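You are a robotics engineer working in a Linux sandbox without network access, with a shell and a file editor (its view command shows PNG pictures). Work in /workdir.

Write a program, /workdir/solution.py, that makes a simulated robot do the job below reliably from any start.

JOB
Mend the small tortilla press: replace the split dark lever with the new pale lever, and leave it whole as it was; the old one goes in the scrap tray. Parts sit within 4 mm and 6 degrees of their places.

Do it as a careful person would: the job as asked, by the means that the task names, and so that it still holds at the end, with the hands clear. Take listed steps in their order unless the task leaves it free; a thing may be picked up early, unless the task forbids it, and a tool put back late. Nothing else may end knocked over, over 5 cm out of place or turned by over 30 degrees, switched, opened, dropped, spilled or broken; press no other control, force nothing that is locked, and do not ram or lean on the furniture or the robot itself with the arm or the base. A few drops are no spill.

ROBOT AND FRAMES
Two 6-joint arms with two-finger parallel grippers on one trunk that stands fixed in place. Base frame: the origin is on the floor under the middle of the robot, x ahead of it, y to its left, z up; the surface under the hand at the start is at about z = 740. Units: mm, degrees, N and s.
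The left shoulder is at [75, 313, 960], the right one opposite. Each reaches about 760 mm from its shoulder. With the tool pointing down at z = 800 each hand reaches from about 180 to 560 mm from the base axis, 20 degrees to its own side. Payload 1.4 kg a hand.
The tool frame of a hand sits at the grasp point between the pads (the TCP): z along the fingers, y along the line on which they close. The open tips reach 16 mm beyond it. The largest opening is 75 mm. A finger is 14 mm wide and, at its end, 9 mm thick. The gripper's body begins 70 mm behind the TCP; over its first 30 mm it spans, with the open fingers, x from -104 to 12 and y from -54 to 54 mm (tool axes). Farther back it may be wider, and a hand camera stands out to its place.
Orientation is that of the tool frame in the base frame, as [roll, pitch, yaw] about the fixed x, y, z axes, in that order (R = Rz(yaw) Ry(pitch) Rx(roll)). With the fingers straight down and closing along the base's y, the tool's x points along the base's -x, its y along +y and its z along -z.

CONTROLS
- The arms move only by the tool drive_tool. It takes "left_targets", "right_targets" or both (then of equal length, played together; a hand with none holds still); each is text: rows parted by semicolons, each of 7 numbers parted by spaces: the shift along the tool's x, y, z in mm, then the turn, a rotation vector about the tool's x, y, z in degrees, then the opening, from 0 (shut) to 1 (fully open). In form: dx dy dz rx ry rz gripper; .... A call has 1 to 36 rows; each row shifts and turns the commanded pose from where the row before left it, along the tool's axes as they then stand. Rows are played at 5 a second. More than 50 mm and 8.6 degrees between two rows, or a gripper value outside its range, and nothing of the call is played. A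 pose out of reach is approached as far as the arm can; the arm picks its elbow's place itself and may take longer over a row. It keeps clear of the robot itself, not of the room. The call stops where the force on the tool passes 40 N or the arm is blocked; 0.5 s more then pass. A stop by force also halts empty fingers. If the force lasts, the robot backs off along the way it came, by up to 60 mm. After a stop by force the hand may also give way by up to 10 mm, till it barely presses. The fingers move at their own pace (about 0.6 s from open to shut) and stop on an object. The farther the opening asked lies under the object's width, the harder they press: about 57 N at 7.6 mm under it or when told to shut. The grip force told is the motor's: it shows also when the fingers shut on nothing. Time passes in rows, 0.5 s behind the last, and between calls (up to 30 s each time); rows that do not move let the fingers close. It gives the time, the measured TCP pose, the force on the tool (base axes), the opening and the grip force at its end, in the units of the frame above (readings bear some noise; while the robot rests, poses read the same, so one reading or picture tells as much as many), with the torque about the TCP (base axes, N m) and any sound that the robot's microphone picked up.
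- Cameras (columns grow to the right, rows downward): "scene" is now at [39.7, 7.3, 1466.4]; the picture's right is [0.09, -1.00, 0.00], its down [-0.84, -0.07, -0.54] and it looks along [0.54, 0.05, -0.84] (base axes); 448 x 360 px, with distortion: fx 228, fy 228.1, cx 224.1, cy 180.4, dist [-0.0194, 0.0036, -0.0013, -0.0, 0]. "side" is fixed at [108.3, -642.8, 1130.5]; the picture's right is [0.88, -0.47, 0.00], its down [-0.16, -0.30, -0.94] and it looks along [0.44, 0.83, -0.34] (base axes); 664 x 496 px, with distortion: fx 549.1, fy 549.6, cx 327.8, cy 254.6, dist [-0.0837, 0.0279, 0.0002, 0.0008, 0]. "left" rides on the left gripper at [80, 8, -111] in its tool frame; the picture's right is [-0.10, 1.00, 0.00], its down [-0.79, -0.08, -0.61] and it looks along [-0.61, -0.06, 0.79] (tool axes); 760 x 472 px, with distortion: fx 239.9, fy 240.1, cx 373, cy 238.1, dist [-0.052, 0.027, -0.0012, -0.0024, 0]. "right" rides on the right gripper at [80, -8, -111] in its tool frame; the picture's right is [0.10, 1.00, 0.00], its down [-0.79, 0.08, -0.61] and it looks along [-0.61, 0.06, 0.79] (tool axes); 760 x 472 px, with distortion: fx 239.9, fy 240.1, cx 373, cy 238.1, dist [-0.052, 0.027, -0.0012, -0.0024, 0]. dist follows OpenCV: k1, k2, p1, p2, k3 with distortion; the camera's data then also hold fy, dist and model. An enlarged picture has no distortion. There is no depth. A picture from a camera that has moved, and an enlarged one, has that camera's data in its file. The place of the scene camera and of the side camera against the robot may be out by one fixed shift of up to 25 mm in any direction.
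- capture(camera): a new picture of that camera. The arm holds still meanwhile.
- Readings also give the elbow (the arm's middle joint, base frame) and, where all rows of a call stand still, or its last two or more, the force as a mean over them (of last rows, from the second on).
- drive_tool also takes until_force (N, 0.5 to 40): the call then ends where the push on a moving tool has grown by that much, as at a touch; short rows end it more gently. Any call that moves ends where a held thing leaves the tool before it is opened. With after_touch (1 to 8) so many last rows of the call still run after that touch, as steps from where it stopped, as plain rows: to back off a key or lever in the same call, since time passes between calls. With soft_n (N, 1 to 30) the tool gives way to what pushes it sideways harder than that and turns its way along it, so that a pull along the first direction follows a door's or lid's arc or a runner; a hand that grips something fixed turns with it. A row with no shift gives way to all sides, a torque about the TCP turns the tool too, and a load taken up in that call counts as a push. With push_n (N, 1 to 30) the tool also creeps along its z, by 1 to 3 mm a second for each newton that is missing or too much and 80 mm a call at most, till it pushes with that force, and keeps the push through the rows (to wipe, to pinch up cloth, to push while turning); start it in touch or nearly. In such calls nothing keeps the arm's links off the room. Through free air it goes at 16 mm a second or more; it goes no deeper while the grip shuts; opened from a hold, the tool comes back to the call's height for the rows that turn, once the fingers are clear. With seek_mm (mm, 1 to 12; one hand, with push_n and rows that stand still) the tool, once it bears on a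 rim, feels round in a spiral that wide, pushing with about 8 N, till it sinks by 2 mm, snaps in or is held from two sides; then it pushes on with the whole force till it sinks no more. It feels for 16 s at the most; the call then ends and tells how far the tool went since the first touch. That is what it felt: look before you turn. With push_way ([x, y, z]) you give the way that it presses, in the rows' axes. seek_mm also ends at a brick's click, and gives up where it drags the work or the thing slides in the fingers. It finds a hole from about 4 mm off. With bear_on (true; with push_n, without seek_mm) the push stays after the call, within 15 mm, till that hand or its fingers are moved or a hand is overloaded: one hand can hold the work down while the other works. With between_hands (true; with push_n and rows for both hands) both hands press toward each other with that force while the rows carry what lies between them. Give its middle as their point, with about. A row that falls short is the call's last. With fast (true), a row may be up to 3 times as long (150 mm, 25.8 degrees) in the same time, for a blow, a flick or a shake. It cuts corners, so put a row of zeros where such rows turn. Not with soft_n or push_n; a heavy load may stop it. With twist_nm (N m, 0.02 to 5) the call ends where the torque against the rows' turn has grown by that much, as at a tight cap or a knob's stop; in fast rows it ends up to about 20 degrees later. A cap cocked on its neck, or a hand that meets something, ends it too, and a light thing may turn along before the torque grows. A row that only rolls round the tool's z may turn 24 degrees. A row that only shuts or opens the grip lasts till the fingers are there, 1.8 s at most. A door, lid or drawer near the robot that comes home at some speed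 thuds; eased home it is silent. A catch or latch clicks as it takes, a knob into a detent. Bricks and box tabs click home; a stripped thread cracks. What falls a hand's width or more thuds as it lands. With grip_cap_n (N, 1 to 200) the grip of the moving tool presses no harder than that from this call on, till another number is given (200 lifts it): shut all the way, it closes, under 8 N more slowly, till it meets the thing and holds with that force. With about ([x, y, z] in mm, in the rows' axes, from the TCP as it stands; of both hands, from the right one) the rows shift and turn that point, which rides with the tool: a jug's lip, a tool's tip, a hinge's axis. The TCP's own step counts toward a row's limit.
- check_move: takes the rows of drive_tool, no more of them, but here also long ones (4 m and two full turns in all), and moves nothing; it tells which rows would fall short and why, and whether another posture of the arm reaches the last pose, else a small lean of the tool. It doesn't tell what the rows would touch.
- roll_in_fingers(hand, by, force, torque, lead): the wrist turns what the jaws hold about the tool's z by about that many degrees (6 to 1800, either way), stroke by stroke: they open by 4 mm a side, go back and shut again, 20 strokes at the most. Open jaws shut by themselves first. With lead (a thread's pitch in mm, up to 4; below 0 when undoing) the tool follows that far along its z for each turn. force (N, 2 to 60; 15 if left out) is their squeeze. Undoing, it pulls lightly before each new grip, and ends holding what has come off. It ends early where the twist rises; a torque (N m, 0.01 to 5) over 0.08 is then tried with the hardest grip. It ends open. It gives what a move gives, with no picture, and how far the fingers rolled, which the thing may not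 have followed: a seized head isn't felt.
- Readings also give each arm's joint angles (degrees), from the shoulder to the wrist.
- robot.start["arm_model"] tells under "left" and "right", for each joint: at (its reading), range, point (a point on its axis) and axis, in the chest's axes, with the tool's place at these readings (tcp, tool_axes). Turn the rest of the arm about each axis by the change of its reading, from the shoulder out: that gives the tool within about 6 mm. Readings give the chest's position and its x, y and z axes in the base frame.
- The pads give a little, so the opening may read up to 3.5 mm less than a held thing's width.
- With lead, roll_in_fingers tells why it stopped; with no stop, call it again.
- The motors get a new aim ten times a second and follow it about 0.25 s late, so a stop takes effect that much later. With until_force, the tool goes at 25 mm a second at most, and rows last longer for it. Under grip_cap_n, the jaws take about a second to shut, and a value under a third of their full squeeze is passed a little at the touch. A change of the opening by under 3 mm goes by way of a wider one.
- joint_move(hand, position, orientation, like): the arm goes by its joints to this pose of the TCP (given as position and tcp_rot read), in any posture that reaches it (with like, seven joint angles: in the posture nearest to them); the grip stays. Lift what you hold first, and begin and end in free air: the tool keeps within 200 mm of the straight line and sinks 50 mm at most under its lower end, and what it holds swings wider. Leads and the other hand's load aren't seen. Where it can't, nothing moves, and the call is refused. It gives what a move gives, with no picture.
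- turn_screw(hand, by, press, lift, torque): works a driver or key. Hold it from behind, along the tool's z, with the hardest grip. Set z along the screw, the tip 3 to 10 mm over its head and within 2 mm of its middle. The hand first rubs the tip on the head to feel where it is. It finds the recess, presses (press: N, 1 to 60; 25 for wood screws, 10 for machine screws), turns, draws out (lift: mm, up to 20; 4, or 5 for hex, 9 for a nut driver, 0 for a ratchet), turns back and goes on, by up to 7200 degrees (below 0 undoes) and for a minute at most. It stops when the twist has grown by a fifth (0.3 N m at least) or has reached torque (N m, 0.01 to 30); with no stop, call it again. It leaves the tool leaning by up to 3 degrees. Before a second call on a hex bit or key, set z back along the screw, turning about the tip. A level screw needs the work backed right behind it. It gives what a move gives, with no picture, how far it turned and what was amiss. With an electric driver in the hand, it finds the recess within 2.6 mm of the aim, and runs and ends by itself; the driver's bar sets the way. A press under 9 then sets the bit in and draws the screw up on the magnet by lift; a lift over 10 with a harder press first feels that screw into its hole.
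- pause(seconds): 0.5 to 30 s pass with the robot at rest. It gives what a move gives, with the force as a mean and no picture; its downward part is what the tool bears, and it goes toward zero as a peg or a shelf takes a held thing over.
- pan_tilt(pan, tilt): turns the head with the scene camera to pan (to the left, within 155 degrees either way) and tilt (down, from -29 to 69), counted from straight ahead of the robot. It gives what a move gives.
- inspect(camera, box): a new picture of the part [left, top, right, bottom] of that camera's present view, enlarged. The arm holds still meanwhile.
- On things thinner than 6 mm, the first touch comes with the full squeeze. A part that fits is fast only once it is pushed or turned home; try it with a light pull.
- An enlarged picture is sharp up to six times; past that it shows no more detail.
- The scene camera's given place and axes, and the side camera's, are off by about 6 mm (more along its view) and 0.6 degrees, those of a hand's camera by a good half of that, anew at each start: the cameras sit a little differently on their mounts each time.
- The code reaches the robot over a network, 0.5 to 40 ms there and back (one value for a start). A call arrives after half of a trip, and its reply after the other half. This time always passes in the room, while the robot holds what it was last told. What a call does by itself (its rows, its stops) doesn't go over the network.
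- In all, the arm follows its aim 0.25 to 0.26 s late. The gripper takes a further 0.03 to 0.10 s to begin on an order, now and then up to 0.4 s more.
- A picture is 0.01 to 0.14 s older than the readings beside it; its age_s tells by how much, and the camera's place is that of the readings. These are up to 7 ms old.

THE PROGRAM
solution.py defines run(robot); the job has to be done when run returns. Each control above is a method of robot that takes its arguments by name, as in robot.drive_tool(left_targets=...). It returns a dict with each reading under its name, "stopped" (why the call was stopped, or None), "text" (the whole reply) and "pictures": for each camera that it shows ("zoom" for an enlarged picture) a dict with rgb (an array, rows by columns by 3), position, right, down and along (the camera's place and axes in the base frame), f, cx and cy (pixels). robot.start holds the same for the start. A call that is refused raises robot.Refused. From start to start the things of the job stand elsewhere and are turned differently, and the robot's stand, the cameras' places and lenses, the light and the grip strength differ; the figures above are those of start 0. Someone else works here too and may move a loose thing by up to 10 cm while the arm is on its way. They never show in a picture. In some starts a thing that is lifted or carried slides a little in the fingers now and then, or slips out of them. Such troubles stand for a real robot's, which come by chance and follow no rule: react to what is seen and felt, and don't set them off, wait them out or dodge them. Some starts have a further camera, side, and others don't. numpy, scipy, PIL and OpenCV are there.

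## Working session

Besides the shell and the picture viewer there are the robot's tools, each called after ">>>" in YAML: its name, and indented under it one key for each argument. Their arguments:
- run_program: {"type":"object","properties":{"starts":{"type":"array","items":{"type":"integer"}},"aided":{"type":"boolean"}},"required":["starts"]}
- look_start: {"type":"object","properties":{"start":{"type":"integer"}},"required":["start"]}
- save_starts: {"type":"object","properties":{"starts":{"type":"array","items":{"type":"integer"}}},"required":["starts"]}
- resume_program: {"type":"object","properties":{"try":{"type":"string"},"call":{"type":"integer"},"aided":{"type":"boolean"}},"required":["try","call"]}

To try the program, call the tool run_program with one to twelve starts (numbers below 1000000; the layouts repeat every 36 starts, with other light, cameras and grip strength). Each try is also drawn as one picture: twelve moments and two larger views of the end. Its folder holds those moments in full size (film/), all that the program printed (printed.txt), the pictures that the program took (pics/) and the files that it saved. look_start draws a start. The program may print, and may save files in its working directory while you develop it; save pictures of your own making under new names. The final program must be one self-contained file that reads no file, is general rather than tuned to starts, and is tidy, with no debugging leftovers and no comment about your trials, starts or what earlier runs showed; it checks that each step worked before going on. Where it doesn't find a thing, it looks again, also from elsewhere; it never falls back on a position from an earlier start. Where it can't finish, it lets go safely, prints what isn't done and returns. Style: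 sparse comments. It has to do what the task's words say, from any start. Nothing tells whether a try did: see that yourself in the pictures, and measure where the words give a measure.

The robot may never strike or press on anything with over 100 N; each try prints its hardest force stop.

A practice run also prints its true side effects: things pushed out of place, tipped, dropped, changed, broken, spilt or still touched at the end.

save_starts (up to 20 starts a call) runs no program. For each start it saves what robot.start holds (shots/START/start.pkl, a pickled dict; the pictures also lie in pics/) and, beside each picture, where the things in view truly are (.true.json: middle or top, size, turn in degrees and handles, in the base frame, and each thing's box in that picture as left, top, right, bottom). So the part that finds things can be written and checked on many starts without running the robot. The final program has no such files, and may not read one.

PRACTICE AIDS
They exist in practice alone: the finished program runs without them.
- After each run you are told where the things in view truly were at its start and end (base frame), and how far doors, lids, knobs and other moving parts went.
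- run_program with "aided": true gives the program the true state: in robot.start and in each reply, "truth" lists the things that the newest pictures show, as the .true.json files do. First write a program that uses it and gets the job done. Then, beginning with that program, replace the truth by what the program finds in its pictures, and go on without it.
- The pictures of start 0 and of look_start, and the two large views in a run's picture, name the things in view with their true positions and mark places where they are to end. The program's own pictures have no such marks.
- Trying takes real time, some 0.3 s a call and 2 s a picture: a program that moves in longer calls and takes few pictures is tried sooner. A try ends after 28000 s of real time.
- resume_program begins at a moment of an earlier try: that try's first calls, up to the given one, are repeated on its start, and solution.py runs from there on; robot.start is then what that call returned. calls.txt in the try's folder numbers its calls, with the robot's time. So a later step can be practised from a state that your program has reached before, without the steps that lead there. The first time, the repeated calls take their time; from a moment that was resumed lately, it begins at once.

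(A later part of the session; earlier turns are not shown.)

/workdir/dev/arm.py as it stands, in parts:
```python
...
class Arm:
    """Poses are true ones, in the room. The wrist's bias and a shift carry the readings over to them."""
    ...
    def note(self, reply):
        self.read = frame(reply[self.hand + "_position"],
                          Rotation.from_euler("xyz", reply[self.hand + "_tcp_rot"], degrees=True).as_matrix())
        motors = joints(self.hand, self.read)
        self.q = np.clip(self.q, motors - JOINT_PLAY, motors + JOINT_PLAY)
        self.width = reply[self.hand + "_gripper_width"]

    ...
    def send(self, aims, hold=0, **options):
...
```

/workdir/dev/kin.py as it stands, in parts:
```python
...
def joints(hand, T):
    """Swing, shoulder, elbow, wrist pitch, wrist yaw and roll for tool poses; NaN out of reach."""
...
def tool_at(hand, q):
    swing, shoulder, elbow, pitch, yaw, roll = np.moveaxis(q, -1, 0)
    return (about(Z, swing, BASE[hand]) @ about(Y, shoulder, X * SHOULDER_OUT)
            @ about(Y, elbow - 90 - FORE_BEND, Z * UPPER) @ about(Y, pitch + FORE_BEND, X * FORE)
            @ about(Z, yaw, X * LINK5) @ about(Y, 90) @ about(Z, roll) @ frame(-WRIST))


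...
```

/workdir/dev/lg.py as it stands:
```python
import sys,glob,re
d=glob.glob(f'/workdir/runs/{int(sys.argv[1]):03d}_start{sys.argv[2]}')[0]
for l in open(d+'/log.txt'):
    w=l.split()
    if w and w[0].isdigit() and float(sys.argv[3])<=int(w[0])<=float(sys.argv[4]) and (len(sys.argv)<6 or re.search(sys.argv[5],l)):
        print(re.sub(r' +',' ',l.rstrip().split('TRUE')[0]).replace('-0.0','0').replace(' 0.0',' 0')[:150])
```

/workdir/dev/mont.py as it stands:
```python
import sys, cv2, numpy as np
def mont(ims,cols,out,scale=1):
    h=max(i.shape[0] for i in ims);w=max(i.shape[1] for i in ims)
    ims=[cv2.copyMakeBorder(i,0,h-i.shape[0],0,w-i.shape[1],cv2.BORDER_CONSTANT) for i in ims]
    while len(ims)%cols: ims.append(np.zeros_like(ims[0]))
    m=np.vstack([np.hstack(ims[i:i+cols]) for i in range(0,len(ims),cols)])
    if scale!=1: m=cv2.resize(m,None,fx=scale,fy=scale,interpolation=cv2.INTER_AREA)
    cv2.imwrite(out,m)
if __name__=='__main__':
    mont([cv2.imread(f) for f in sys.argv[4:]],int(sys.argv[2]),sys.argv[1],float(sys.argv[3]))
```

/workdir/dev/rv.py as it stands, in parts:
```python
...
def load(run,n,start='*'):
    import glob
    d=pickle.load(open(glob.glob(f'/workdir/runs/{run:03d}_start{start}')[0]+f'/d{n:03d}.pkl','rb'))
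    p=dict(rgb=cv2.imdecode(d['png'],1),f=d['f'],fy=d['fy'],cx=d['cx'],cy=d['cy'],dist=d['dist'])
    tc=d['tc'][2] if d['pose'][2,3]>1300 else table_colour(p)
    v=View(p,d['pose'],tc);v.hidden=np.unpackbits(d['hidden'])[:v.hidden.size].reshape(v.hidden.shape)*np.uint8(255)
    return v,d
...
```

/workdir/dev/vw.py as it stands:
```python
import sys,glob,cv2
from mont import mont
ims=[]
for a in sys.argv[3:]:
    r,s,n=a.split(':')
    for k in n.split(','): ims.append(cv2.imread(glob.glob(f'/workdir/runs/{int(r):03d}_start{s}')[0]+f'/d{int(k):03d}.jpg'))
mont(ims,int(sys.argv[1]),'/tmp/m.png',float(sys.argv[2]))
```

>>> run_program:
  starts: [33,31,35,25,28,30,6,15,23,32]
  aided: true

```text
start 33: the program ran to its end; ended at 339 s after 189 calls; force stops 0; side effects: none; picture: runs/028_start33/film.png
truly, at the start (base frame, mm): small tortilla press middle [405.0, 92.0, 798.0], turned -62.0 degrees; new pale lever middle [464.0, -123.0, 754.0], turned -2.0 degrees; red-knobbed pivot pin middle [341.0, 194.0, 838.0], turned -62.0 degrees; split dark lever middle [412.0, 78.0, 838.0], turned -62.0 degrees; mend tray top [412.0, -250.0, 744.0], turned -90.0 degrees; small tortilla press lid middle [400.0, 98.0, 797.0], turned to -0.0 degrees (shut 0.0, open 105.0); scrap tray middle [412.0, -250.0, 757.0], turned -90.0 degrees
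truly, at the end (base frame, mm): small tortilla press middle [405.0, 92.0, 798.0], turned -62.0 degrees; new pale lever middle [412.0, 78.0, 838.0], turned -63.0 degrees; red-knobbed pivot pin middle [342.0, 194.0, 838.0], turned -62.0 degrees; split dark lever middle [408.0, -250.0, 758.0], turned 180.0 degrees; mend tray top [412.0, -250.0, 744.0], turned -90.0 degrees; scrap tray middle [412.0, -250.0, 757.0], turned -90.0 degrees
truly, parts that move: small tortilla press lid turns from 0 (shut) to 105 (open) degrees: -0 at the start, -0 to -0 on the way, -0 at the end
Done: the pale lever is pinned in the press and the dark one lies in the scrap tray.

start 31: the program ran to its end; ended at 902 s after 528 calls; force stops 0; side effects: none; picture: runs/028_start31/film.png
truly, at the start (base frame, mm): small tortilla press middle [507.0, 127.0, 798.0], turned -74.0 degrees; new pale lever middle [440.0, -79.0, 754.0], turned 5.0 degrees; red-knobbed pivot pin middle [466.0, 240.0, 838.0], turned -74.0 degrees; split dark lever middle [512.0, 112.0, 838.0], turned -74.0 degrees; mend tray top [462.0, -250.0, 744.0], turned -90.0 degrees; scrap tray middle [462.0, -250.0, 757.0], turned -90.0 degrees; small tortilla press lid middle [503.0, 134.0, 797.0], turned to -0.0 degrees (shut 0.0, open 105.0)
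truly, at the end (base frame, mm): small tortilla press middle [509.0, 128.0, 798.0], turned -74.0 degrees; new pale lever middle [514.0, 112.0, 838.0], turned -74.0 degrees; red-knobbed pivot pin middle [385.0, 217.0, 769.0], turned -79.0 degrees; split dark lever middle [469.0, -253.0, 758.0], turned -180.0 degrees; mend tray top [462.0, -250.0, 744.0], turned -90.0 degrees; scrap tray middle [462.0, -250.0, 757.0], turned -90.0 degrees
truly, parts that move: small tortilla press lid turns from 0 (shut) to 105 (open) degrees: -0 at the start, -0 to -0 on the way, -0 at the end
t215 seat Setback: the left arm fell short: stopped in row 8 (left hand): the held thing left the tool; the commanded pose is now the measured one.
t262 grasp Setback: the hand doesn't get to the pale lever.
t666 slide_pin Setback: the pin sticks.
t690 see_pin Setback: the pin isn't to be seen in its hole.
t716 see_pin Setback: the pin isn't to be seen in its hole.
t741 see_pin Setback: the pin isn't to be seen in its hole.
t768 see_pin Setback: the pin isn't to be seen in its hole.
t792 see_pin Setback: the pin isn't to be seen in its hole.
t816 see_pin Setback: the pin isn't to be seen in its hole.
t840 see_pin Setback: the pin isn't to be seen in its hole.
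t864 see_pin Setback: the pin isn't to be seen in its hole.
t889 see_pin Setback: the pin isn't to be seen in its hole.
Not done: the pale lever isn't seen in its place; the pin isn't seen to be home.

start 35: the program ran to its end; ended at 420 s after 229 calls; force stops 0; side effects: none; picture: runs/028_start35/film.png
truly, at the start (base frame, mm): small tortilla press middle [357.0, 62.0, 798.0], turned -83.0 degrees; new pale lever middle [351.0, -132.0, 754.0], turned -5.0 degrees; red-knobbed pivot pin middle [334.0, 180.0, 838.0], turned -83.0 degrees; split dark lever middle [359.0, 47.0, 838.0], turned -83.0 degrees; mend tray top [362.0, -250.0, 744.0], turned -90.0 degrees; small tortilla press lid middle [354.0, 70.0, 797.0], turned to -0.0 degrees (shut 0.0, open 105.0); scrap tray middle [362.0, -250.0, 757.0], turned -90.0 degrees; leaflet middle [695.0, 48.0, 873.0], turned -85.0 degrees
truly, at the end (base frame, mm): small tortilla press middle [357.0, 62.0, 798.0], turned -83.0 degrees; new pale lever middle [359.0, 46.0, 838.0], turned -83.0 degrees; red-knobbed pivot pin middle [334.0, 180.0, 838.0], turned -83.0 degrees; split dark lever middle [358.0, -249.0, 758.0], turned -180.0 degrees; mend tray top [362.0, -250.0, 744.0], turned -90.0 degrees; scrap tray middle [362.0, -250.0, 757.0], turned -90.0 degrees
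truly, parts that move: small tortilla press lid turns from 0 (shut) to 105 (open) degrees: -0 at the start, -0 to -0 on the way, -0 at the end
t277 grasp_knob Setback: the press isn't where it was.
Done: the pale lever is pinned in the press and the dark one lies in the scrap tray.

start 25: the program ran to its end; ended at 290 s after 174 calls; force stops 0; side effects: none; picture: runs/028_start25/film.png
truly, at the start (base frame, mm): small tortilla press middle [519.0, 202.0, 798.0], turned -60.0 degrees; new pale lever middle [469.0, -42.0, 754.0], turned -7.0 degrees; red-knobbed pivot pin middle [451.0, 301.0, 838.0], turned -60.0 degrees; split dark lever middle [527.0, 188.0, 838.0], turned -60.0 degrees; mend tray top [512.0, -150.0, 744.0], turned -90.0 degrees; small tortilla press lid middle [513.0, 207.0, 797.0], turned to -0.0 degrees (shut 0.0, open 105.0); scrap tray middle [512.0, -150.0, 757.0], turned -90.0 degrees
truly, at the end (base frame, mm): small tortilla press middle [519.0, 202.0, 798.0], turned -60.0 degrees; new pale lever middle [527.0, 188.0, 838.0], turned -60.0 degrees; red-knobbed pivot pin middle [451.0, 301.0, 838.0], turned -60.0 degrees; split dark lever middle [519.0, -147.0, 758.0], turned 0.0 degrees; mend tray top [512.0, -150.0, 744.0], turned -90.0 degrees; small tortilla press lid middle [513.0, 207.0, 797.0], turned to -0.0 degrees (shut 0.0, open 105.0)
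truly, parts that move: small tortilla press lid turns from 0 (shut) to 105 (open) degrees: -0 at the start, -0 to -0 on the way, -0 at the end
Done: the pale lever is pinned in the press and the dark one lies in the scrap tray.

start 28: the program ran to its end; ended at 373 s after 208 calls; force stops 0; side effects: none; picture: runs/028_start28/film.png
truly, at the start (base frame, mm): small tortilla press middle [479.0, 64.0, 798.0], turned -73.0 degrees; new pale lever middle [546.0, -175.0, 754.0], turned -2.0 degrees; red-knobbed pivot pin middle [436.0, 176.0, 838.0], turned -73.0 degrees; split dark lever middle [483.0, 49.0, 838.0], turned -73.0 degrees; mend tray top [512.0, -300.0, 744.0], turned -90.0 degrees; small tortilla press lid middle [475.0, 71.0, 797.0], turned to -0.0 degrees (shut 0.0, open 105.0); scrap tray middle [512.0, -300.0, 757.0], turned -90.0 degrees
truly, at the end (base frame, mm): small tortilla press middle [479.0, 64.0, 798.0], turned -73.0 degrees; new pale lever middle [483.0, 49.0, 838.0], turned -73.0 degrees; red-knobbed pivot pin middle [436.0, 177.0, 838.0], turned -73.0 degrees; split dark lever middle [510.0, -298.0, 758.0], turned -180.0 degrees; mend tray top [512.0, -300.0, 744.0], turned -90.0 degrees; scrap tray middle [512.0, -300.0, 757.0], turned -90.0 degrees
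truly, parts that move: small tortilla press lid turns from 0 (shut) to 105 (open) degrees: -0 at the start, -0 to -0 on the way, -0 at the end
Done: the pale lever is pinned in the press and the dark one lies in the scrap tray.

start 30: the program ran to its end; ended at 306 s after 183 calls; force stops 0; side effects: none; picture: runs/028_start30/film.png
truly, at the start (base frame, mm): small tortilla press middle [495.0, 195.0, 798.0], turned -58.0 degrees; new pale lever middle [423.0, -37.0, 754.0], turned -8.0 degrees; red-knobbed pivot pin middle [424.0, 292.0, 838.0], turned -58.0 degrees; split dark lever middle [504.0, 182.0, 838.0], turned -58.0 degrees; mend tray top [462.0, -150.0, 744.0], turned -90.0 degrees; scrap tray middle [462.0, -150.0, 757.0], turned -90.0 degrees; small tortilla press lid middle [489.0, 201.0, 797.0], turned to -0.0 degrees (shut 0.0, open 105.0)
truly, at the end (base frame, mm): small tortilla press middle [495.0, 195.0, 798.0], turned -58.0 degrees; new pale lever middle [504.0, 182.0, 838.0], turned -58.0 degrees; red-knobbed pivot pin middle [424.0, 292.0, 838.0], turned -58.0 degrees; split dark lever middle [466.0, -155.0, 758.0], turned 1.0 degrees; mend tray top [462.0, -151.0, 744.0], turned -90.0 degrees; small tortilla press lid middle [489.0, 201.0, 797.0], turned to -0.0 degrees (shut 0.0, open 105.0)
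truly, parts that move: small tortilla press lid turns from 0 (shut) to 105 (open) degrees: -0 at the start, -0 to -0 on the way, -0 at the end
Done: the pale lever is pinned in the press and the dark one lies in the scrap tray.

start 6: the program ran to its end; ended at 357 s after 196 calls; force stops 0; side effects: none; picture: runs/028_start6/film.png
truly, at the start (base frame, mm): small tortilla press middle [486.0, 176.0, 798.0], turned -93.0 degrees; new pale lever middle [534.0, -15.0, 754.0], turned -2.0 degrees; red-knobbed pivot pin middle [483.0, 297.0, 838.0], turned -93.0 degrees; split dark lever middle [485.0, 161.0, 838.0], turned -93.0 degrees; mend tray top [512.0, -150.0, 744.0], turned -90.0 degrees; small tortilla press lid middle [484.0, 185.0, 797.0], turned to -0.0 degrees (shut 0.0, open 105.0); scrap tray middle [512.0, -150.0, 757.0], turned -90.0 degrees
truly, at the end (base frame, mm): small tortilla press middle [486.0, 176.0, 798.0], turned -93.0 degrees; new pale lever middle [486.0, 161.0, 838.0], turned -93.0 degrees; red-knobbed pivot pin middle [484.0, 297.0, 838.0], turned -93.0 degrees; split dark lever middle [517.0, -147.0, 758.0], turned -180.0 degrees; mend tray top [512.0, -150.0, 744.0], turned -90.0 degrees; small tortilla press lid middle [484.0, 185.0, 797.0], turned to -0.0 degrees (shut 0.0, open 105.0)
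truly, parts that move: small tortilla press lid turns from 0 (shut) to 105 (open) degrees: -0 at the start, -0 to -0 on the way, -0 at the end
Done: the pale lever is pinned in the press and the dark one lies in the scrap tray.

start 15: the program ran to its end; ended at 445 s after 236 calls; force stops 0; side effects: none; picture: runs/028_start15/film.png
truly, at the start (base frame, mm): small tortilla press middle [509.0, 170.0, 798.0], turned -112.0 degrees; new pale lever middle [498.0, -51.0, 754.0], turned 5.0 degrees; red-knobbed pivot pin middle [546.0, 285.0, 838.0], turned -112.0 degrees; split dark lever middle [504.0, 156.0, 838.0], turned -112.0 degrees; mend tray top [512.0, -200.0, 744.0], turned -90.0 degrees; small tortilla press lid middle [510.0, 179.0, 797.0], turned to -0.0 degrees (shut 0.0, open 105.0); scrap tray middle [512.0, -200.0, 757.0], turned -90.0 degrees
truly, at the end (base frame, mm): small tortilla press middle [483.0, 178.0, 798.0], turned -113.0 degrees; new pale lever middle [479.0, 163.0, 838.0], turned -112.0 degrees; red-knobbed pivot pin middle [523.0, 292.0, 838.0], turned -113.0 degrees; split dark lever middle [507.0, -197.0, 758.0], turned 0.0 degrees; mend tray top [512.0, -200.0, 744.0], turned -90.0 degrees; small tortilla press lid middle [485.0, 186.0, 797.0], turned to -0.0 degrees (shut 0.0, open 105.0); scrap tray middle [512.0, -200.0, 757.0], turned -90.0 degrees
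truly, parts that move: small tortilla press lid turns from 0 (shut) to 105 (open) degrees: -0 at the start, -0 to 0.7 on the way, -0 at the end
t156 grasp Setback: the dark lever isn't where it was.
Done: the pale lever is pinned in the press and the dark one lies in the scrap tray.

start 23: the program ran to its end; ended at 334 s after 202 calls; force stops 0; side effects: none; picture: runs/028_start23/film.png
truly, at the start (base frame, mm): small tortilla press middle [525.0, 213.0, 798.0], turned -84.0 degrees; new pale lever middle [434.0, -43.0, 754.0], turned 0.0 degrees; red-knobbed pivot pin middle [504.0, 331.0, 838.0], turned -84.0 degrees; split dark lever middle [526.0, 197.0, 838.0], turned -84.0 degrees; mend tray top [462.0, -150.0, 744.0], turned -90.0 degrees; small tortilla press lid middle [522.0, 220.0, 797.0], turned to -0.0 degrees (shut 0.0, open 105.0); scrap tray middle [462.0, -150.0, 757.0], turned -90.0 degrees
truly, at the end (base frame, mm): small tortilla press middle [500.0, 210.0, 798.0], turned -84.0 degrees; new pale lever middle [503.0, 195.0, 838.0], turned -84.0 degrees; red-knobbed pivot pin middle [479.0, 328.0, 838.0], turned -84.0 degrees; split dark lever middle [458.0, -150.0, 758.0], turned 0.0 degrees; mend tray top [462.0, -150.0, 744.0], turned -90.0 degrees; small tortilla press lid middle [497.0, 218.0, 797.0], turned to -0.0 degrees (shut 0.0, open 105.0)
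truly, parts that move: small tortilla press lid turns from 0 (shut) to 105 (open) degrees: -0 at the start, -0 to 1.2 on the way, -0 at the end
Done: the pale lever is pinned in the press and the dark one lies in the scrap tray.

start 32: the program ran to its end; ended at 1994 s after 1449 calls; force stops 0; side effects: none; picture: runs/028_start32/film.png
truly, at the start (base frame, mm): small tortilla press middle [504.0, 104.0, 798.0], turned -97.0 degrees; new pale lever middle [440.0, -124.0, 754.0], turned 6.0 degrees; red-knobbed pivot pin middle [511.0, 224.0, 838.0], turned -97.0 degrees; split dark lever middle [502.0, 88.0, 838.0], turned -97.0 degrees; mend tray top [462.0, -250.0, 744.0], turned -90.0 degrees; scrap tray middle [462.0, -250.0, 757.0], turned -90.0 degrees; small tortilla press lid middle [503.0, 112.0, 797.0], turned to -0.0 degrees (shut 0.0, open 105.0)
truly, at the end (base frame, mm): small tortilla press middle [483.0, 107.0, 798.0], turned -96.0 degrees; new pale lever middle [482.0, 91.0, 838.0], turned -96.0 degrees; red-knobbed pivot pin middle [433.0, 233.0, 835.0], turned -95.0 degrees; split dark lever middle [471.0, -255.0, 758.0], turned 179.0 degrees; mend tray top [462.0, -250.0, 744.0], turned -90.0 degrees; scrap tray middle [462.0, -250.0, 757.0], turned -90.0 degrees
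truly, parts that move: small tortilla press lid turns from 0 (shut) to 105 (open) degrees: -0 at the start, -0 to 0.3 on the way, -0 at the end
t185 seat Setback: the left arm fell short: stopped in row 16 (left hand): the held thing left the tool; the commanded pose is now the measured one.
t530 slide_pin Setback: the pin sticks.
t674 slide_pin Setback: the pin sticks.
t818 slide_pin Setback: the pin sticks.
t968 slide_pin Setback: the pin sticks.
t1114 slide_pin Setback: the pin sticks.
t1258 slide_pin Setback: the pin sticks.
t1408 slide_pin Setback: the pin sticks.
t1552 slide_pin Setback: the pin sticks.
t1692 slide_pin Setback: the pin sticks.
t1831 slide_pin Setback: the pin sticks.
t1975 slide_pin Setback: the pin sticks.
Not done: the pale lever isn't seen in its place; the pin isn't seen to be home.
```

```bash
cd /workdir/dev; python3 lg.py 028 31 195 300 | grep -v -E 'fingers|let_go|release' | cut -c1-150; echo; python3 lg.py 028 32 170 260 '!!|hunt new|plan|hold|SOUND|STOP'| cut -c1-150; grep -n 'hunt new' /workdir/runs/028_start3[12]/log.txt | head -0; ls /workdir/runs/028_start31 | head -5
```

```text
 201 98 #20 new q0.93 c0.49 d -2.3 -2.6 5.9 0 0.1 -0.4
 204 101 #21 new q0.94 c0.57 d -1.4 0 -0.2 -0.1 -0.1 -0.3
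 208 104 settle 1.1 [-0.1 0.9 -0.3] F [-0.8, 2.4, 0.3]
 210 105 lift left
 212 107 #22 new q0.92 c0.57 d 0.9 0.1 -0.7 -0.1 -0.2 -0.2
 212 107 hold [61.3 0.1 9. ] pitch 23.7 w 27.3 on press 271.6 -260.2 -41.1 0.1 0.4 78.5
 212 107 seat left
 216 108 STOPPED stopped in row 8 (left hand): the held thing left the tool; the commanded pose is now the measured one time: 215.5 / left_position: [
 216 108 !! seat Trouble('the left arm fell short: stopped in row 8 (left hand): the held thing left the tool; the commanded pose is now the measured 
 216 108 recover
 221 112 survey
 228 114 hunt press [487. 134.2 797.9] -73.5 [([507.0, 127.0, 798.0], -74.0)]
 228 114 hunt tray [ 455.5 -240.1 773. ] 0.3 [([462.0, -250.0, 757.0], -90.0)]
 228 114 hunt old [ 463.3 -243.1 758. ] -179.8 [([469.0, -253.0, 758.0], -180.0)]
 228 114 hunt new [437.7 -55.9 754. ] 3.6 [([444.0, -66.0, 754.0], 3.0)]
 228 114 check_pivot
 242 117 #24 press q0.67 c0.88 d 0.3 1.0 0 -0.2 -0.1 -0.5
 242 117 #24 pin q0.72 c0.43 d -0.3 0.5 0 0 0 -0.2
 242 117 fork out 56.1 
 242 117 move_lever new
 242 117 plan left x 62.0 tw 0 p 24 from [303.7 -64.4 754. ] 4 to [468.2 253.5 838. ] -74 goal
 242 117 grasp left new
 250 120 #25 new q0.93 c0.50 d -3.6 -4.1 5.9 0 0.2 -0.3
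 254 123 #26 new q0.88 c0.55 d 0.9 1.5 -1.7 0 -0.3 -0.2
 263 130 settle 10.0 [-5.6 -7.5 -2.9] F [-3.7, 8.2, 2.6]
 263 130 !! grasp Trouble("the hand doesn't get to the pale lever")
 263 130 recover
 267 134 survey
 275 136 hunt press [487. 134.2 797.9] -73.6 [([507.0, 127.0, 798.0], -74.0)]
 275 136 hunt tray [ 455.7 -240.1 773. ] 0.3 [([462.0, -250.0, 757.0], -90.0)]
 275 136 hunt old [ 463.4 -243.1 758. ] -179.8 [([469.0, -253.0, 758.0], -180.0)]
 275 136 hunt new [435.8 -59.1 754. ] 5.5 [([445.0, -69.0, 754.0], 5.0)]
 275 136 check_pivot
 290 139 #28 press q0.71 c0.88 d 0.8 2.1 1.2 0.3 0.1 -0.4
 290 139 #28 pin q0.73 c0.42 d -0.3 -0.3 0 0 0 -0.2
 290 139 fork out 56.4 
 290 139 move_lever new
 290 139 plan left x 62.0 tw 0 p 17 from [302.2 -72. 754. ] 6 to [469.5 253.3 838. ] -74 goal
 290 139 grasp left new
 298 142 #29 new q0.93 c0.52 d -0.6 -2.9 4.0 0 0.2 -0.5

 181 95 hold [62.5 0.2 9.3] pitch 29.9 w 27.7 on press 389.9 -168.0 -43.6 0 1.2 103.3
 185 96 STOPPED stopped in row 16 (left hand): the held thing left the tool; the commanded pose is now the measured one time: 185.4 / left_position: [
 185 96 !! seat Trouble('the left arm fell short: stopped in row 16 (left hand): the held thing left the tool; the commanded pose is now the measured 
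 197 102 hunt new [462.9 -90.7 754. ] -20.6 [([461.0, -74.0, 754.0], -20.0)]
 210 105 plan right x 120.0 tw 0 p 17 from [337.1 -43.5 754. ] -21 to [330.8 -99. 754. ] -10 relay
 251 124 hold [119.2 0.5 5.2] pitch 16.9 w 27.0 on press 275.2 -152.8 -48.0 -1.1 0.1 77.5
 253 126 hold [119.2 0.6 5.2] pitch 16.8 w 27.0 on press 330.6 -145.4 -46.0 0.1 0.3 87.4
calls.txt
d001.jpg
d001.pkl
d002.jpg
d002.pkl
```

```bash
cd /workdir/dev; python3 lg.py 028 31 300 700 '!!|hunt new|plan|fork|SOUND|STOP|slide_pin|align|seat' | cut -c1-120;  python3 lg.py 028 31 600 670 'settle|#' | cut -c1-100; python3 lg.py 028 32 210 400 '#.* new' | cut -c1-40 | head -8; python3 vw.py 3 0.56 028:31:21,25,29 028:32:21,22,23
```

```text
 316 157 seat left
 548 339 fork out 58.1 new 0.6 
 548 339 slide_pin [np.float64(58.14131988961613), 42, 30, 20, 12]
 667 435 !! slide_pin Trouble('the pin sticks')
 690 445 !! see_pin Trouble("the pin isn't to be seen in its hole")
 609 386 settle 11.3 [10.9 -2.1 -0.2] F [4.1, -0.5, 1.7]
 609 387 #56 press q0.80 c0.60 d -0.2 -0.3 -0.3 0 0.1 0
 615 392 settle 24.0 [23.1 5.5 0.8] F [3.6, -0.3, 0.4]
 615 393 #57 press q0.80 c0.56 d 0.1 0.7 0.4 0.1 0.2 -0.2
 622 398 settle 22.7 [22. 4.2 0.8] F [4.2, 0.4, 0.4]
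 622 399 #58 press q0.81 c0.53 d 0 1.0 0.8 0.1 0.2 -0.1
 630 404 settle 21.7 [21.1 3.1 1.3] F [3.3, 0, -0.2]
 630 405 #59 press q0.78 c0.66 d 0.1 1.2 -0.1 0.2 0.1 -0.3
 637 410 settle 20.7 [20.1 3.2 0.6] F [4.3, -0.1, 0.4]
 637 411 #60 press q0.78 c0.57 d 0 1.4 0.2 0.2 0.2 -0.3
 645 416 settle 21.6 [21.1 3.4 -0.3] F [4.8, -0.1, 0.1]
 645 417 #61 press q0.81 c0.51 d 0.3 2.6 0.3 0.1 0.2 -0.6
 652 422 settle 21.4 [20.8 4. 1.6] F [3.0, 0.5, 0.7]
 652 423 #62 press q0.79 c0.46 d 0.2 2.5 0.8 0.2 0.2 -0.6
 660 428 settle 22.3 [22. 2. 1.] F [3.0, 0.1, 1.0]
 660 429 #63 press q0.78 c0.59 d -0.7 2.8 0.2 0.1 0.2 -0.6
 667 434 settle 17.6 [17.5 -0.4 0.4] F [3.1, -0.3, 0.7]
 667 435 #64 press q0.81 c0.59 d -0.8 2.2 -0.1 0.1 0.2 -0.6
 232 109 #21 new q0.87 c0.59 d -4.5 -0.7
 236 112 #22 new q0.92 c0.57 d -0.6 1.1 
 251 124 #23 new q0.79 c0.52 d 0.2 -0.9 
 253 126 #24 new q0.81 c0.51 d -0.2 0 -0
 278 137 #25 new q0.92 c0.48 d 5.2 -5.5 
 282 140 #26 new q0.88 c0.58 d -0.4 -0.2
 300 154 #27 new q0.89 c0.56 d 0 -0.5 -1
 307 157 #28 new q0.91 c0.52 d -0.5 0.3 
```

View /tmp/m.png

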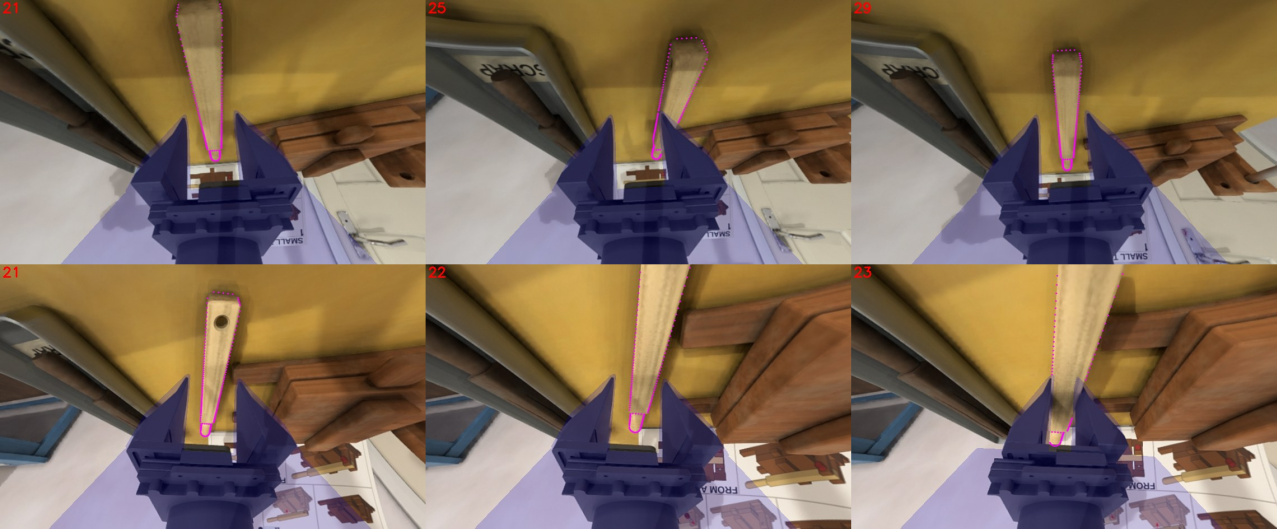

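```bash
cd /workdir/dev; python3 lg.py 028 31 316 610 'settle|hold|fork|fingers|bring|pin q' | sed -e 's/pitch/p/; s/on press/@/; s/ F .*//' | cut -c1-100
```

```text
 316 156 settle 5.8 [-0.2 -2.7 5. ]
 316 157 hold [65.1 0.2 9.5] p 16.9 w 27.1 @ 281.2 -251.9 -44.4 -0.4 0.5 82.0
 322 160 hold [65.2 0.2 9.1] p 17.1 w 27.1 @ 12.3 -24.9 34.1 -1.7 2.2 17.3
 337 170 settle 4.9 [ 3.8 -1.9 1. ]
 337 171 hold [65.2 0.2 8.8] p 17.2 w 27.1 @ 41.9 -3.0 0.7 1.4 -0.3 16.8
 348 180 settle 5.0 [ 3.4 -2.3 -0. ]
 348 181 hold [65.2 0.1 8.7] p 17.2 w 27.1 @ 42.2 -3.4 1.0 1.8 -0.7 16.9
 359 190 settle 4.9 [ 2.9 -2.3 -0.4]
 359 191 hold [65.2 0.1 8.6] p 17.2 w 27.1 @ 42.6 -3.2 1.2 2.2 -0.9 17.0
 370 200 settle 4.9 [ 2.7 -2.4 -0.6]
 370 201 hold [65.2 0.1 8.6] p 17.2 w 27.1 @ 42.8 -3.3 1.3 2.3 -0.9 16.9
 370 201 bring
 377 207 settle 4.4 [ 1.4 -3.2 0.8]
 386 210 hold [65.2 0.2 8.7] p 17.2 w 27.1 @ 28.5 2.6 1.1 1.4 -2.8 5.7
 400 220 settle 8.1 [ 6.8 -4.1 0.3]
 400 221 hold [65.2 0.2 8.8] p 17.2 w 27.1 @ 39.7 -5.8 -0.4 0.9 -0.8 16.7
 411 230 settle 7.2 [ 5.5 -3.5 -1.3]
 411 231 hold [65.2 0.2 8.7] p 17.2 w 27.1 @ 40.4 -5.2 1.0 1.7 -1.2 17.0
 422 240 settle 7.3 [ 5.5 -3.3 -0.9]
 422 241 hold [65.2 0.1 8.7] p 17.3 w 27.1 @ 40.5 -4.9 0.4 2.2 -1.4 17.0
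 432 250 settle 7.0 [ 5.2 -3.6 -1. ]
 432 251 hold [65.2 0.1 8.6] p 17.3 w 27.1 @ 40.7 -5.1 0.8 1.9 -1.1 16.9
 432 251 bring
 440 257 settle 4.5 [-1. -3.4 1. ]
 449 260 hold [65.2 0.2 8.6] p 17.3 w 27.1 @ 27.7 2.4 0.7 1.5 -3.1 5.8
 456 264 settle 3.8 [-0.8 1.9 1.5]
 456 265 hold [65.2 0.1 8.5] p 17.2 w 27.1 @ 45.4 2.1 0.8 2.0 -0.7 16.8
 467 274 settle 4.5 [-0.4 3. 0.6]
 467 275 hold [65.2 0.1 8.5] p 17.2 w 27.1 @ 44.5 2.9 0.7 2.0 -1.5 16.9
 475 282 settle 3.7 [0.8 1.5 0.3]
 475 283 hold [65.2 0.1 8.6] p 17.3 w 27.1 @ 43.7 1.4 0.2 1.9 -1.7 16.6
 475 283 bring
 483 289 settle 4.1 [ 2.4 -2.8 0.3]
 492 292 hold [65.2 0.1 8.7] p 17.2 w 27.1 @ 24.8 1.7 1.4 1.4 -1.1 6.1
 506 302 settle 4.3 [-1.2 -1.2 0.8]
 506 303 hold [65.2 0.2 9. ] p 17.1 w 27.1 @ 1.7 -0.9 -1.6 2.9 -1.6 0.1
 517 312 settle 3.7 [-1.3 -0.4 -0.3]
 517 313 hold [65.2 0.2 9.1] p 17.1 w 27.1 @ 1.4 -0.2 0.5 2.7 -1.0 0.3
 527 322 settle 2.7 [-0.7 -0.2 0.1]
 527 323 hold [65.2 0.2 9.1] p 17.1 w 27.1 @ 0.8 -0.2 0.5 2.0 -0.5 0.3
 538 332 settle 3.1 [-0.6 -0.5 0.3]
 538 333 hold [65.2 0.2 9.2] p 17.1 w 27.1 @ 1.0 -0.7 -0.9 2.0 -1.5 0.5
 538 333 bring
 540 334 fingers 37.1 37.1 0.1
 542 335 fingers 54.0 54.0 0.1
 548 339 #51 pin q0.74 c0.41 d 0.1 -1.7 0 0 0 0.1
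 548 339 fork out 58.1 new 0.6 
 569 353 settle 6.3 [ 2.6 -4.6 -2.1]
 582 365 settle 7.5 [ 4.6 -5.1 -2.2]
 597 379 settle 6.8 [ 2.2 -5.6 -2. ]
 601 381 fingers 0 22.4 18.5
 609 386 settle 11.3 [10.9 -2.1 -0.2]
```

```bash
cd /workdir/dev; grep STOPPED /workdir/runs/028_start31/log.txt | cut -c1-420; sed -n 107,110p /workdir/runs/028_start31/calls.txt | cut -c1-300; cat > /tmp/a.py <<'E'
import pickle,glob,numpy as np,sys
sys.path.insert(0,'/workdir/dev')
from kin import *
np.set_printoptions(precision=1, suppress=True, linewidth=200)
for s,a,b in ((31,208,255),(32,180,212)):
  m=pickle.load(open(glob.glob(f'/workdir/runs/028_start{s}')[0]+'/moves.pkl','rb'))
  for x in m:
    if a<x['t']<b and x['hand']=='left' and len(x['aims']): print('%.0f'%x['t'],len(x['aims']),'aim-q1',x['aims'][-1]-x['q1'],'q1-q0',x['q1']-x['q0'],tool_at('left',x['q1'])[:3,3])
  print(m[-1]['hand'],[x for x in m if x['hand']=='left'][-1]['drag'].ravel())
E
python3 /tmp/a.py; grep -l joint_move e*.py
```

```text
  216 108     STOPPED stopped in row 8 (left hand): the held thing left the tool; the commanded pose is now the measured one time: 215.5 / left_position: [417.0, -18.3, 859.6] / left_tcp_rot: [-177.8, 19.0, 168.0] / left_ft_force: [-3.4, 1.6, 1.1] / left_ft_torque: [0.02, 0.07, -0.16] / left_gripper_width: 0.0 / left_gripper_force: 28.0 / left_joint angles: [41.8, 41.8, 0.0, 74.6, 45.9, 97.4, 28.3] / left_elbow: [206
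107 212.3 s capture
108 215.5 s drive_tool
109 216.2 s drive_tool
110 217.7 s drive_tool
208 1 aim-q1 [-0.2 -0.1  0.1 -0.1 -0.1  0. ] q1-q0 [0. 0. 0. 0. 0. 0.] [357.9 -99.4 771.5]
212 9 aim-q1 [-0.  -2.9 -2.   1.2 -0.   0. ] q1-q0 [ 0.  -3.8 -2.2  6.8  0.   0. ] [355.5 -95.9 809. ]
216 21 aim-q1 [ 28.2  -7.2   5.6  -0.  -25.5  68.4] q1-q0 [ 13.6   9.3   0.7  -6.4 -12.2  31.7] [416.4 -19.4 860.4]
216 1 aim-q1 [ 0.2 -0.   0.1 -0.1 -0.1  0.8] q1-q0 [ 0.   0.1  0.   0.  -0.  -0.7] [416.1 -19.9 859.8]
220 6 aim-q1 [-0.  -3.1 -1.   1.4  0.   0.8] q1-q0 [ 0.  -1.3 -7.2  8.1  0.  -0.8] [417.7 -22.1 900.4]
228 29 aim-q1 [-0.4  3.2 -2.8  0.  -1.6  1.6] q1-q0 [ 85.6 -58.2  51.7   2.2  -7.7  27.2] [237.4 464.9 982.5]
242 23 aim-q1 [ 0.3  2.2 -3.4  2.7 -1.4  3.3] q1-q0 [-66.6  44.7 -30.1   4.5  -0.4  49.9] [411.9 183.3 899. ]
242 1 aim-q1 [ 0.1  0.1 -0.9  0.2 -0.1  1.1] q1-q0 [-0.3  0.   0.9 -0.2  0.  -1. ] [407.2 182.7 895.5]
249 21 aim-q1 [-0.3 -1.   1.9 -2.6  0.4  0.8] q1-q0 [ -36.9   24.7  -22.3  -13.    21.8 -111.4] [ 331.6 -128.9  813.7]
250 1 aim-q1 [-0.2 -0.8  2.  -0.2  0.1  0.6] q1-q0 [ 0.   0.8 -2.   0.2  0.  -0.7] [ 335.7 -136.4  816.4]
253 6 aim-q1 [ 0.6 -0.3  2.5 -2.4 -2.1  2.7] q1-q0 [ 5.9  4.2 12.  -9.  -1.5  7.5] [364.  -88.2 798.4]
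254 1 aim-q1 [ 0.2 -0.3  1.   0.  -0.1  0.6] q1-q0 [ 0.   0.4 -0.9 -0.   0.  -0.5] [366.6 -92.2 799.7]
left [0.4 1.4 0.4 1.9 0.4 1.9 0.4 0.4 1.9 0.8 1.2 0.5]
181 9 aim-q1 [ 0.  -3.3 -1.5  0.6  0.   0. ] q1-q0 [ 0.  -2.6 -3.1  6.9  0.   0. ] [ 367.6 -125.1  799.8]
185 27 aim-q1 [ 21.4  -9.1   9.9  -2.7 -26.6  61.1] q1-q0 [ 23.7  -9.3   1.8  -4.6 -28.4  65.2] [457.1  22.9 881.4]
186 1 aim-q1 [ 0.2 -0.1  0.   0.  -0.1  0.6] q1-q0 [ 0.  -0.   0.  -0.   0.  -0.5] [456.9  22.5 881.3]
190 6 aim-q1 [-0.   2.  -2.4  2.3 -0.1  0.7] q1-q0 [  0.    1.6 -12.    9.5   0.1  -0.7] [459.1  20.5 920.5]
197 27 aim-q1 [-0.2  2.  -1.9 -0.8 -0.4  0.9] q1-q0 [ 79.8 -66.5  78.4 -18.5   3.   -4.3] [233.1 480.9 975.4]
209 23 aim-q1 [ 0.3  2.1 -2.5  2.  -0.6  2.4] q1-q0 [-66.9  47.2 -39.5  12.4  -1.5  75.8] [450.1 188.9 901.6]
210 1 aim-q1 [ 0.1  0.1 -0.1  0.3 -0.1  0.9] q1-q0 [-0.3  0.   0.  -0.2  0.  -0.8] [449.7 186.7 901.4]
left [1.9 1.4 0.4 1.1 0.4 1.9 0.4 0.8 1.9 0.8 1.9 0.4]
e8.py
```

```bash
cd /workdir/dev; grep -n joint_move -B2 -A3 e8.py | cut -c1-200; cat > e10.py <<'E'
from job import *
np.set_printoptions(precision=2, suppress=True, linewidth=200)
def run(robot):
    s=robot.start
    print([k for k in s if not k.startswith(('left','right'))])
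    a=Arm.__new__(Arm);a.robot=robot;a.hand='left';a.q=np.zeros(6);a.note(s);a.aim=a.read;a.opening=54;a.bias=np.zeros(6);a.shift=np.zeros(3);a.drag=np.ones((2,6))
    def probe(tag):
        q0=joints('left',a.read);l=[]
        for sgn in (1,-1):
            for k in (4,):
                aim=q0+sgn*k*np.array([1,0,0,1,1,1]);a.send([(aim+q0)/2,aim],2);l.append(aim-joints('left',a.read))
        a.send([q0],2)
        print(tag,'mean lag',np.mean(l,0)[[0,3,4,5]],l[0][[0,3,4,5]])
    probe('after stop')
    for k in range(2):
        r=robot.pause(seconds=0.5);a.note(r)
        q=a.read.copy()
        r=robot.joint_move(hand='left',position=r['left_position'],orientation=r['left_tcp_rot'],like=r['left_joint angles'])
        print(r['text'][:130].replace('\n',' / '),r['stopped']);a.note(r);print('moved',joints('left',a.read)-joints('left',q))
        a.aim=q
        probe('after joint_move')
E
python3 build.py geo.py kin.py shapes.py vision.py arm.py room.py plan.py job.py e10.py
```

```text
6-        if mode:
7-            T=grip((400,-200,930),0,17)
8:            r=robot.joint_move(hand='right',position=list(T[:3,3]),orientation=list(Rotation.from_matrix(T[:3,:3]).as_euler('xyz',degrees=True)))
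9-            arm.note(r);arm.aim=T;L.append('jm '+str(joints('right',T)-joints('right',arm.read)))
10-        q0=arm.joints_for(grip((520,-100,930),0,17));q0[2]=44
11-        arm.swing([q0])
```

>>> resume_program:
  try: "028_start31"
  call: 108

```text
start 31: the program ran to its end; ended at 231 s after 13 calls; force stops 0; side effects: none; picture: runs/029_start31/film.png
truly, at the start (base frame, mm): small tortilla press middle [507.0, 127.0, 798.0], turned -74.0 degrees; new pale lever middle [440.0, -79.0, 754.0], turned 5.0 degrees; red-knobbed pivot pin middle [466.0, 240.0, 838.0], turned -74.0 degrees; split dark lever middle [512.0, 112.0, 838.0], turned -74.0 degrees; mend tray top [462.0, -250.0, 744.0], turned -90.0 degrees; scrap tray middle [462.0, -250.0, 757.0], turned -90.0 degrees; small tortilla press lid middle [503.0, 134.0, 797.0], turned to -0.0 degrees (shut 0.0, open 105.0)
truly, at the end (base frame, mm): small tortilla press middle [507.0, 127.0, 798.0], turned -74.0 degrees; new pale lever middle [441.0, -75.0, 754.0], turned 8.0 degrees; red-knobbed pivot pin middle [413.0, 224.0, 835.0], turned -74.0 degrees; split dark lever middle [468.0, -253.0, 758.0], turned -180.0 degrees; mend tray top [462.0, -250.0, 744.0], turned -90.0 degrees; small tortilla press lid middle [503.0, 134.0, 797.0], turned to -0.0 degrees (shut 0.0, open 105.0); scrap tray middle [462.0, -250.0, 757.0], turned -90.0 degrees; leaflet middle [783.0, 25.0, 873.0], turned -86.0 degrees
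truly, parts that move: small tortilla press lid turns from 0 (shut) to 105 (open) degrees: -0 at the start, -0 to -0 on the way, -0 at the end
['stopped', 'text', 'time', 'chest position', 'chest axes', 'head pan, tilt', 'stopped in row 8 (left hand)', 'pictures', 'arm_model']
after stop mean lag [ 0.38  0.27 -1.23  1.68] [0.46 1.59 0.06 2.61]
time: 221.2 / left_position: [414.2, -34.6, 856.8] / left_tcp_rot: [-176.0, 20.3, 172.4] / left_ft_force: [0.2, 0.2, -0.2] / left_ft_torqu None
moved [-0.02 -0.02 -0.03  0.01 -0.04 -0.11]
after joint_move mean lag [-0.05  0.    0.07 -0.05] [0.02 0.78 1.16 0.85]
time: 227.1 / left_position: [415.6, -42.4, 858.5] / left_tcp_rot: [-173.6, 20.7, 173.5] / left_ft_force: [-0.1, 0.1, 0.3] / left_ft_torqu None
moved [-0.04 -0.04  0.06 -0.06 -0.03 -0.12]
after joint_move mean lag [-0.    0.21  0.01 -0.03] [0.04 1.53 1.09 0.97]
```

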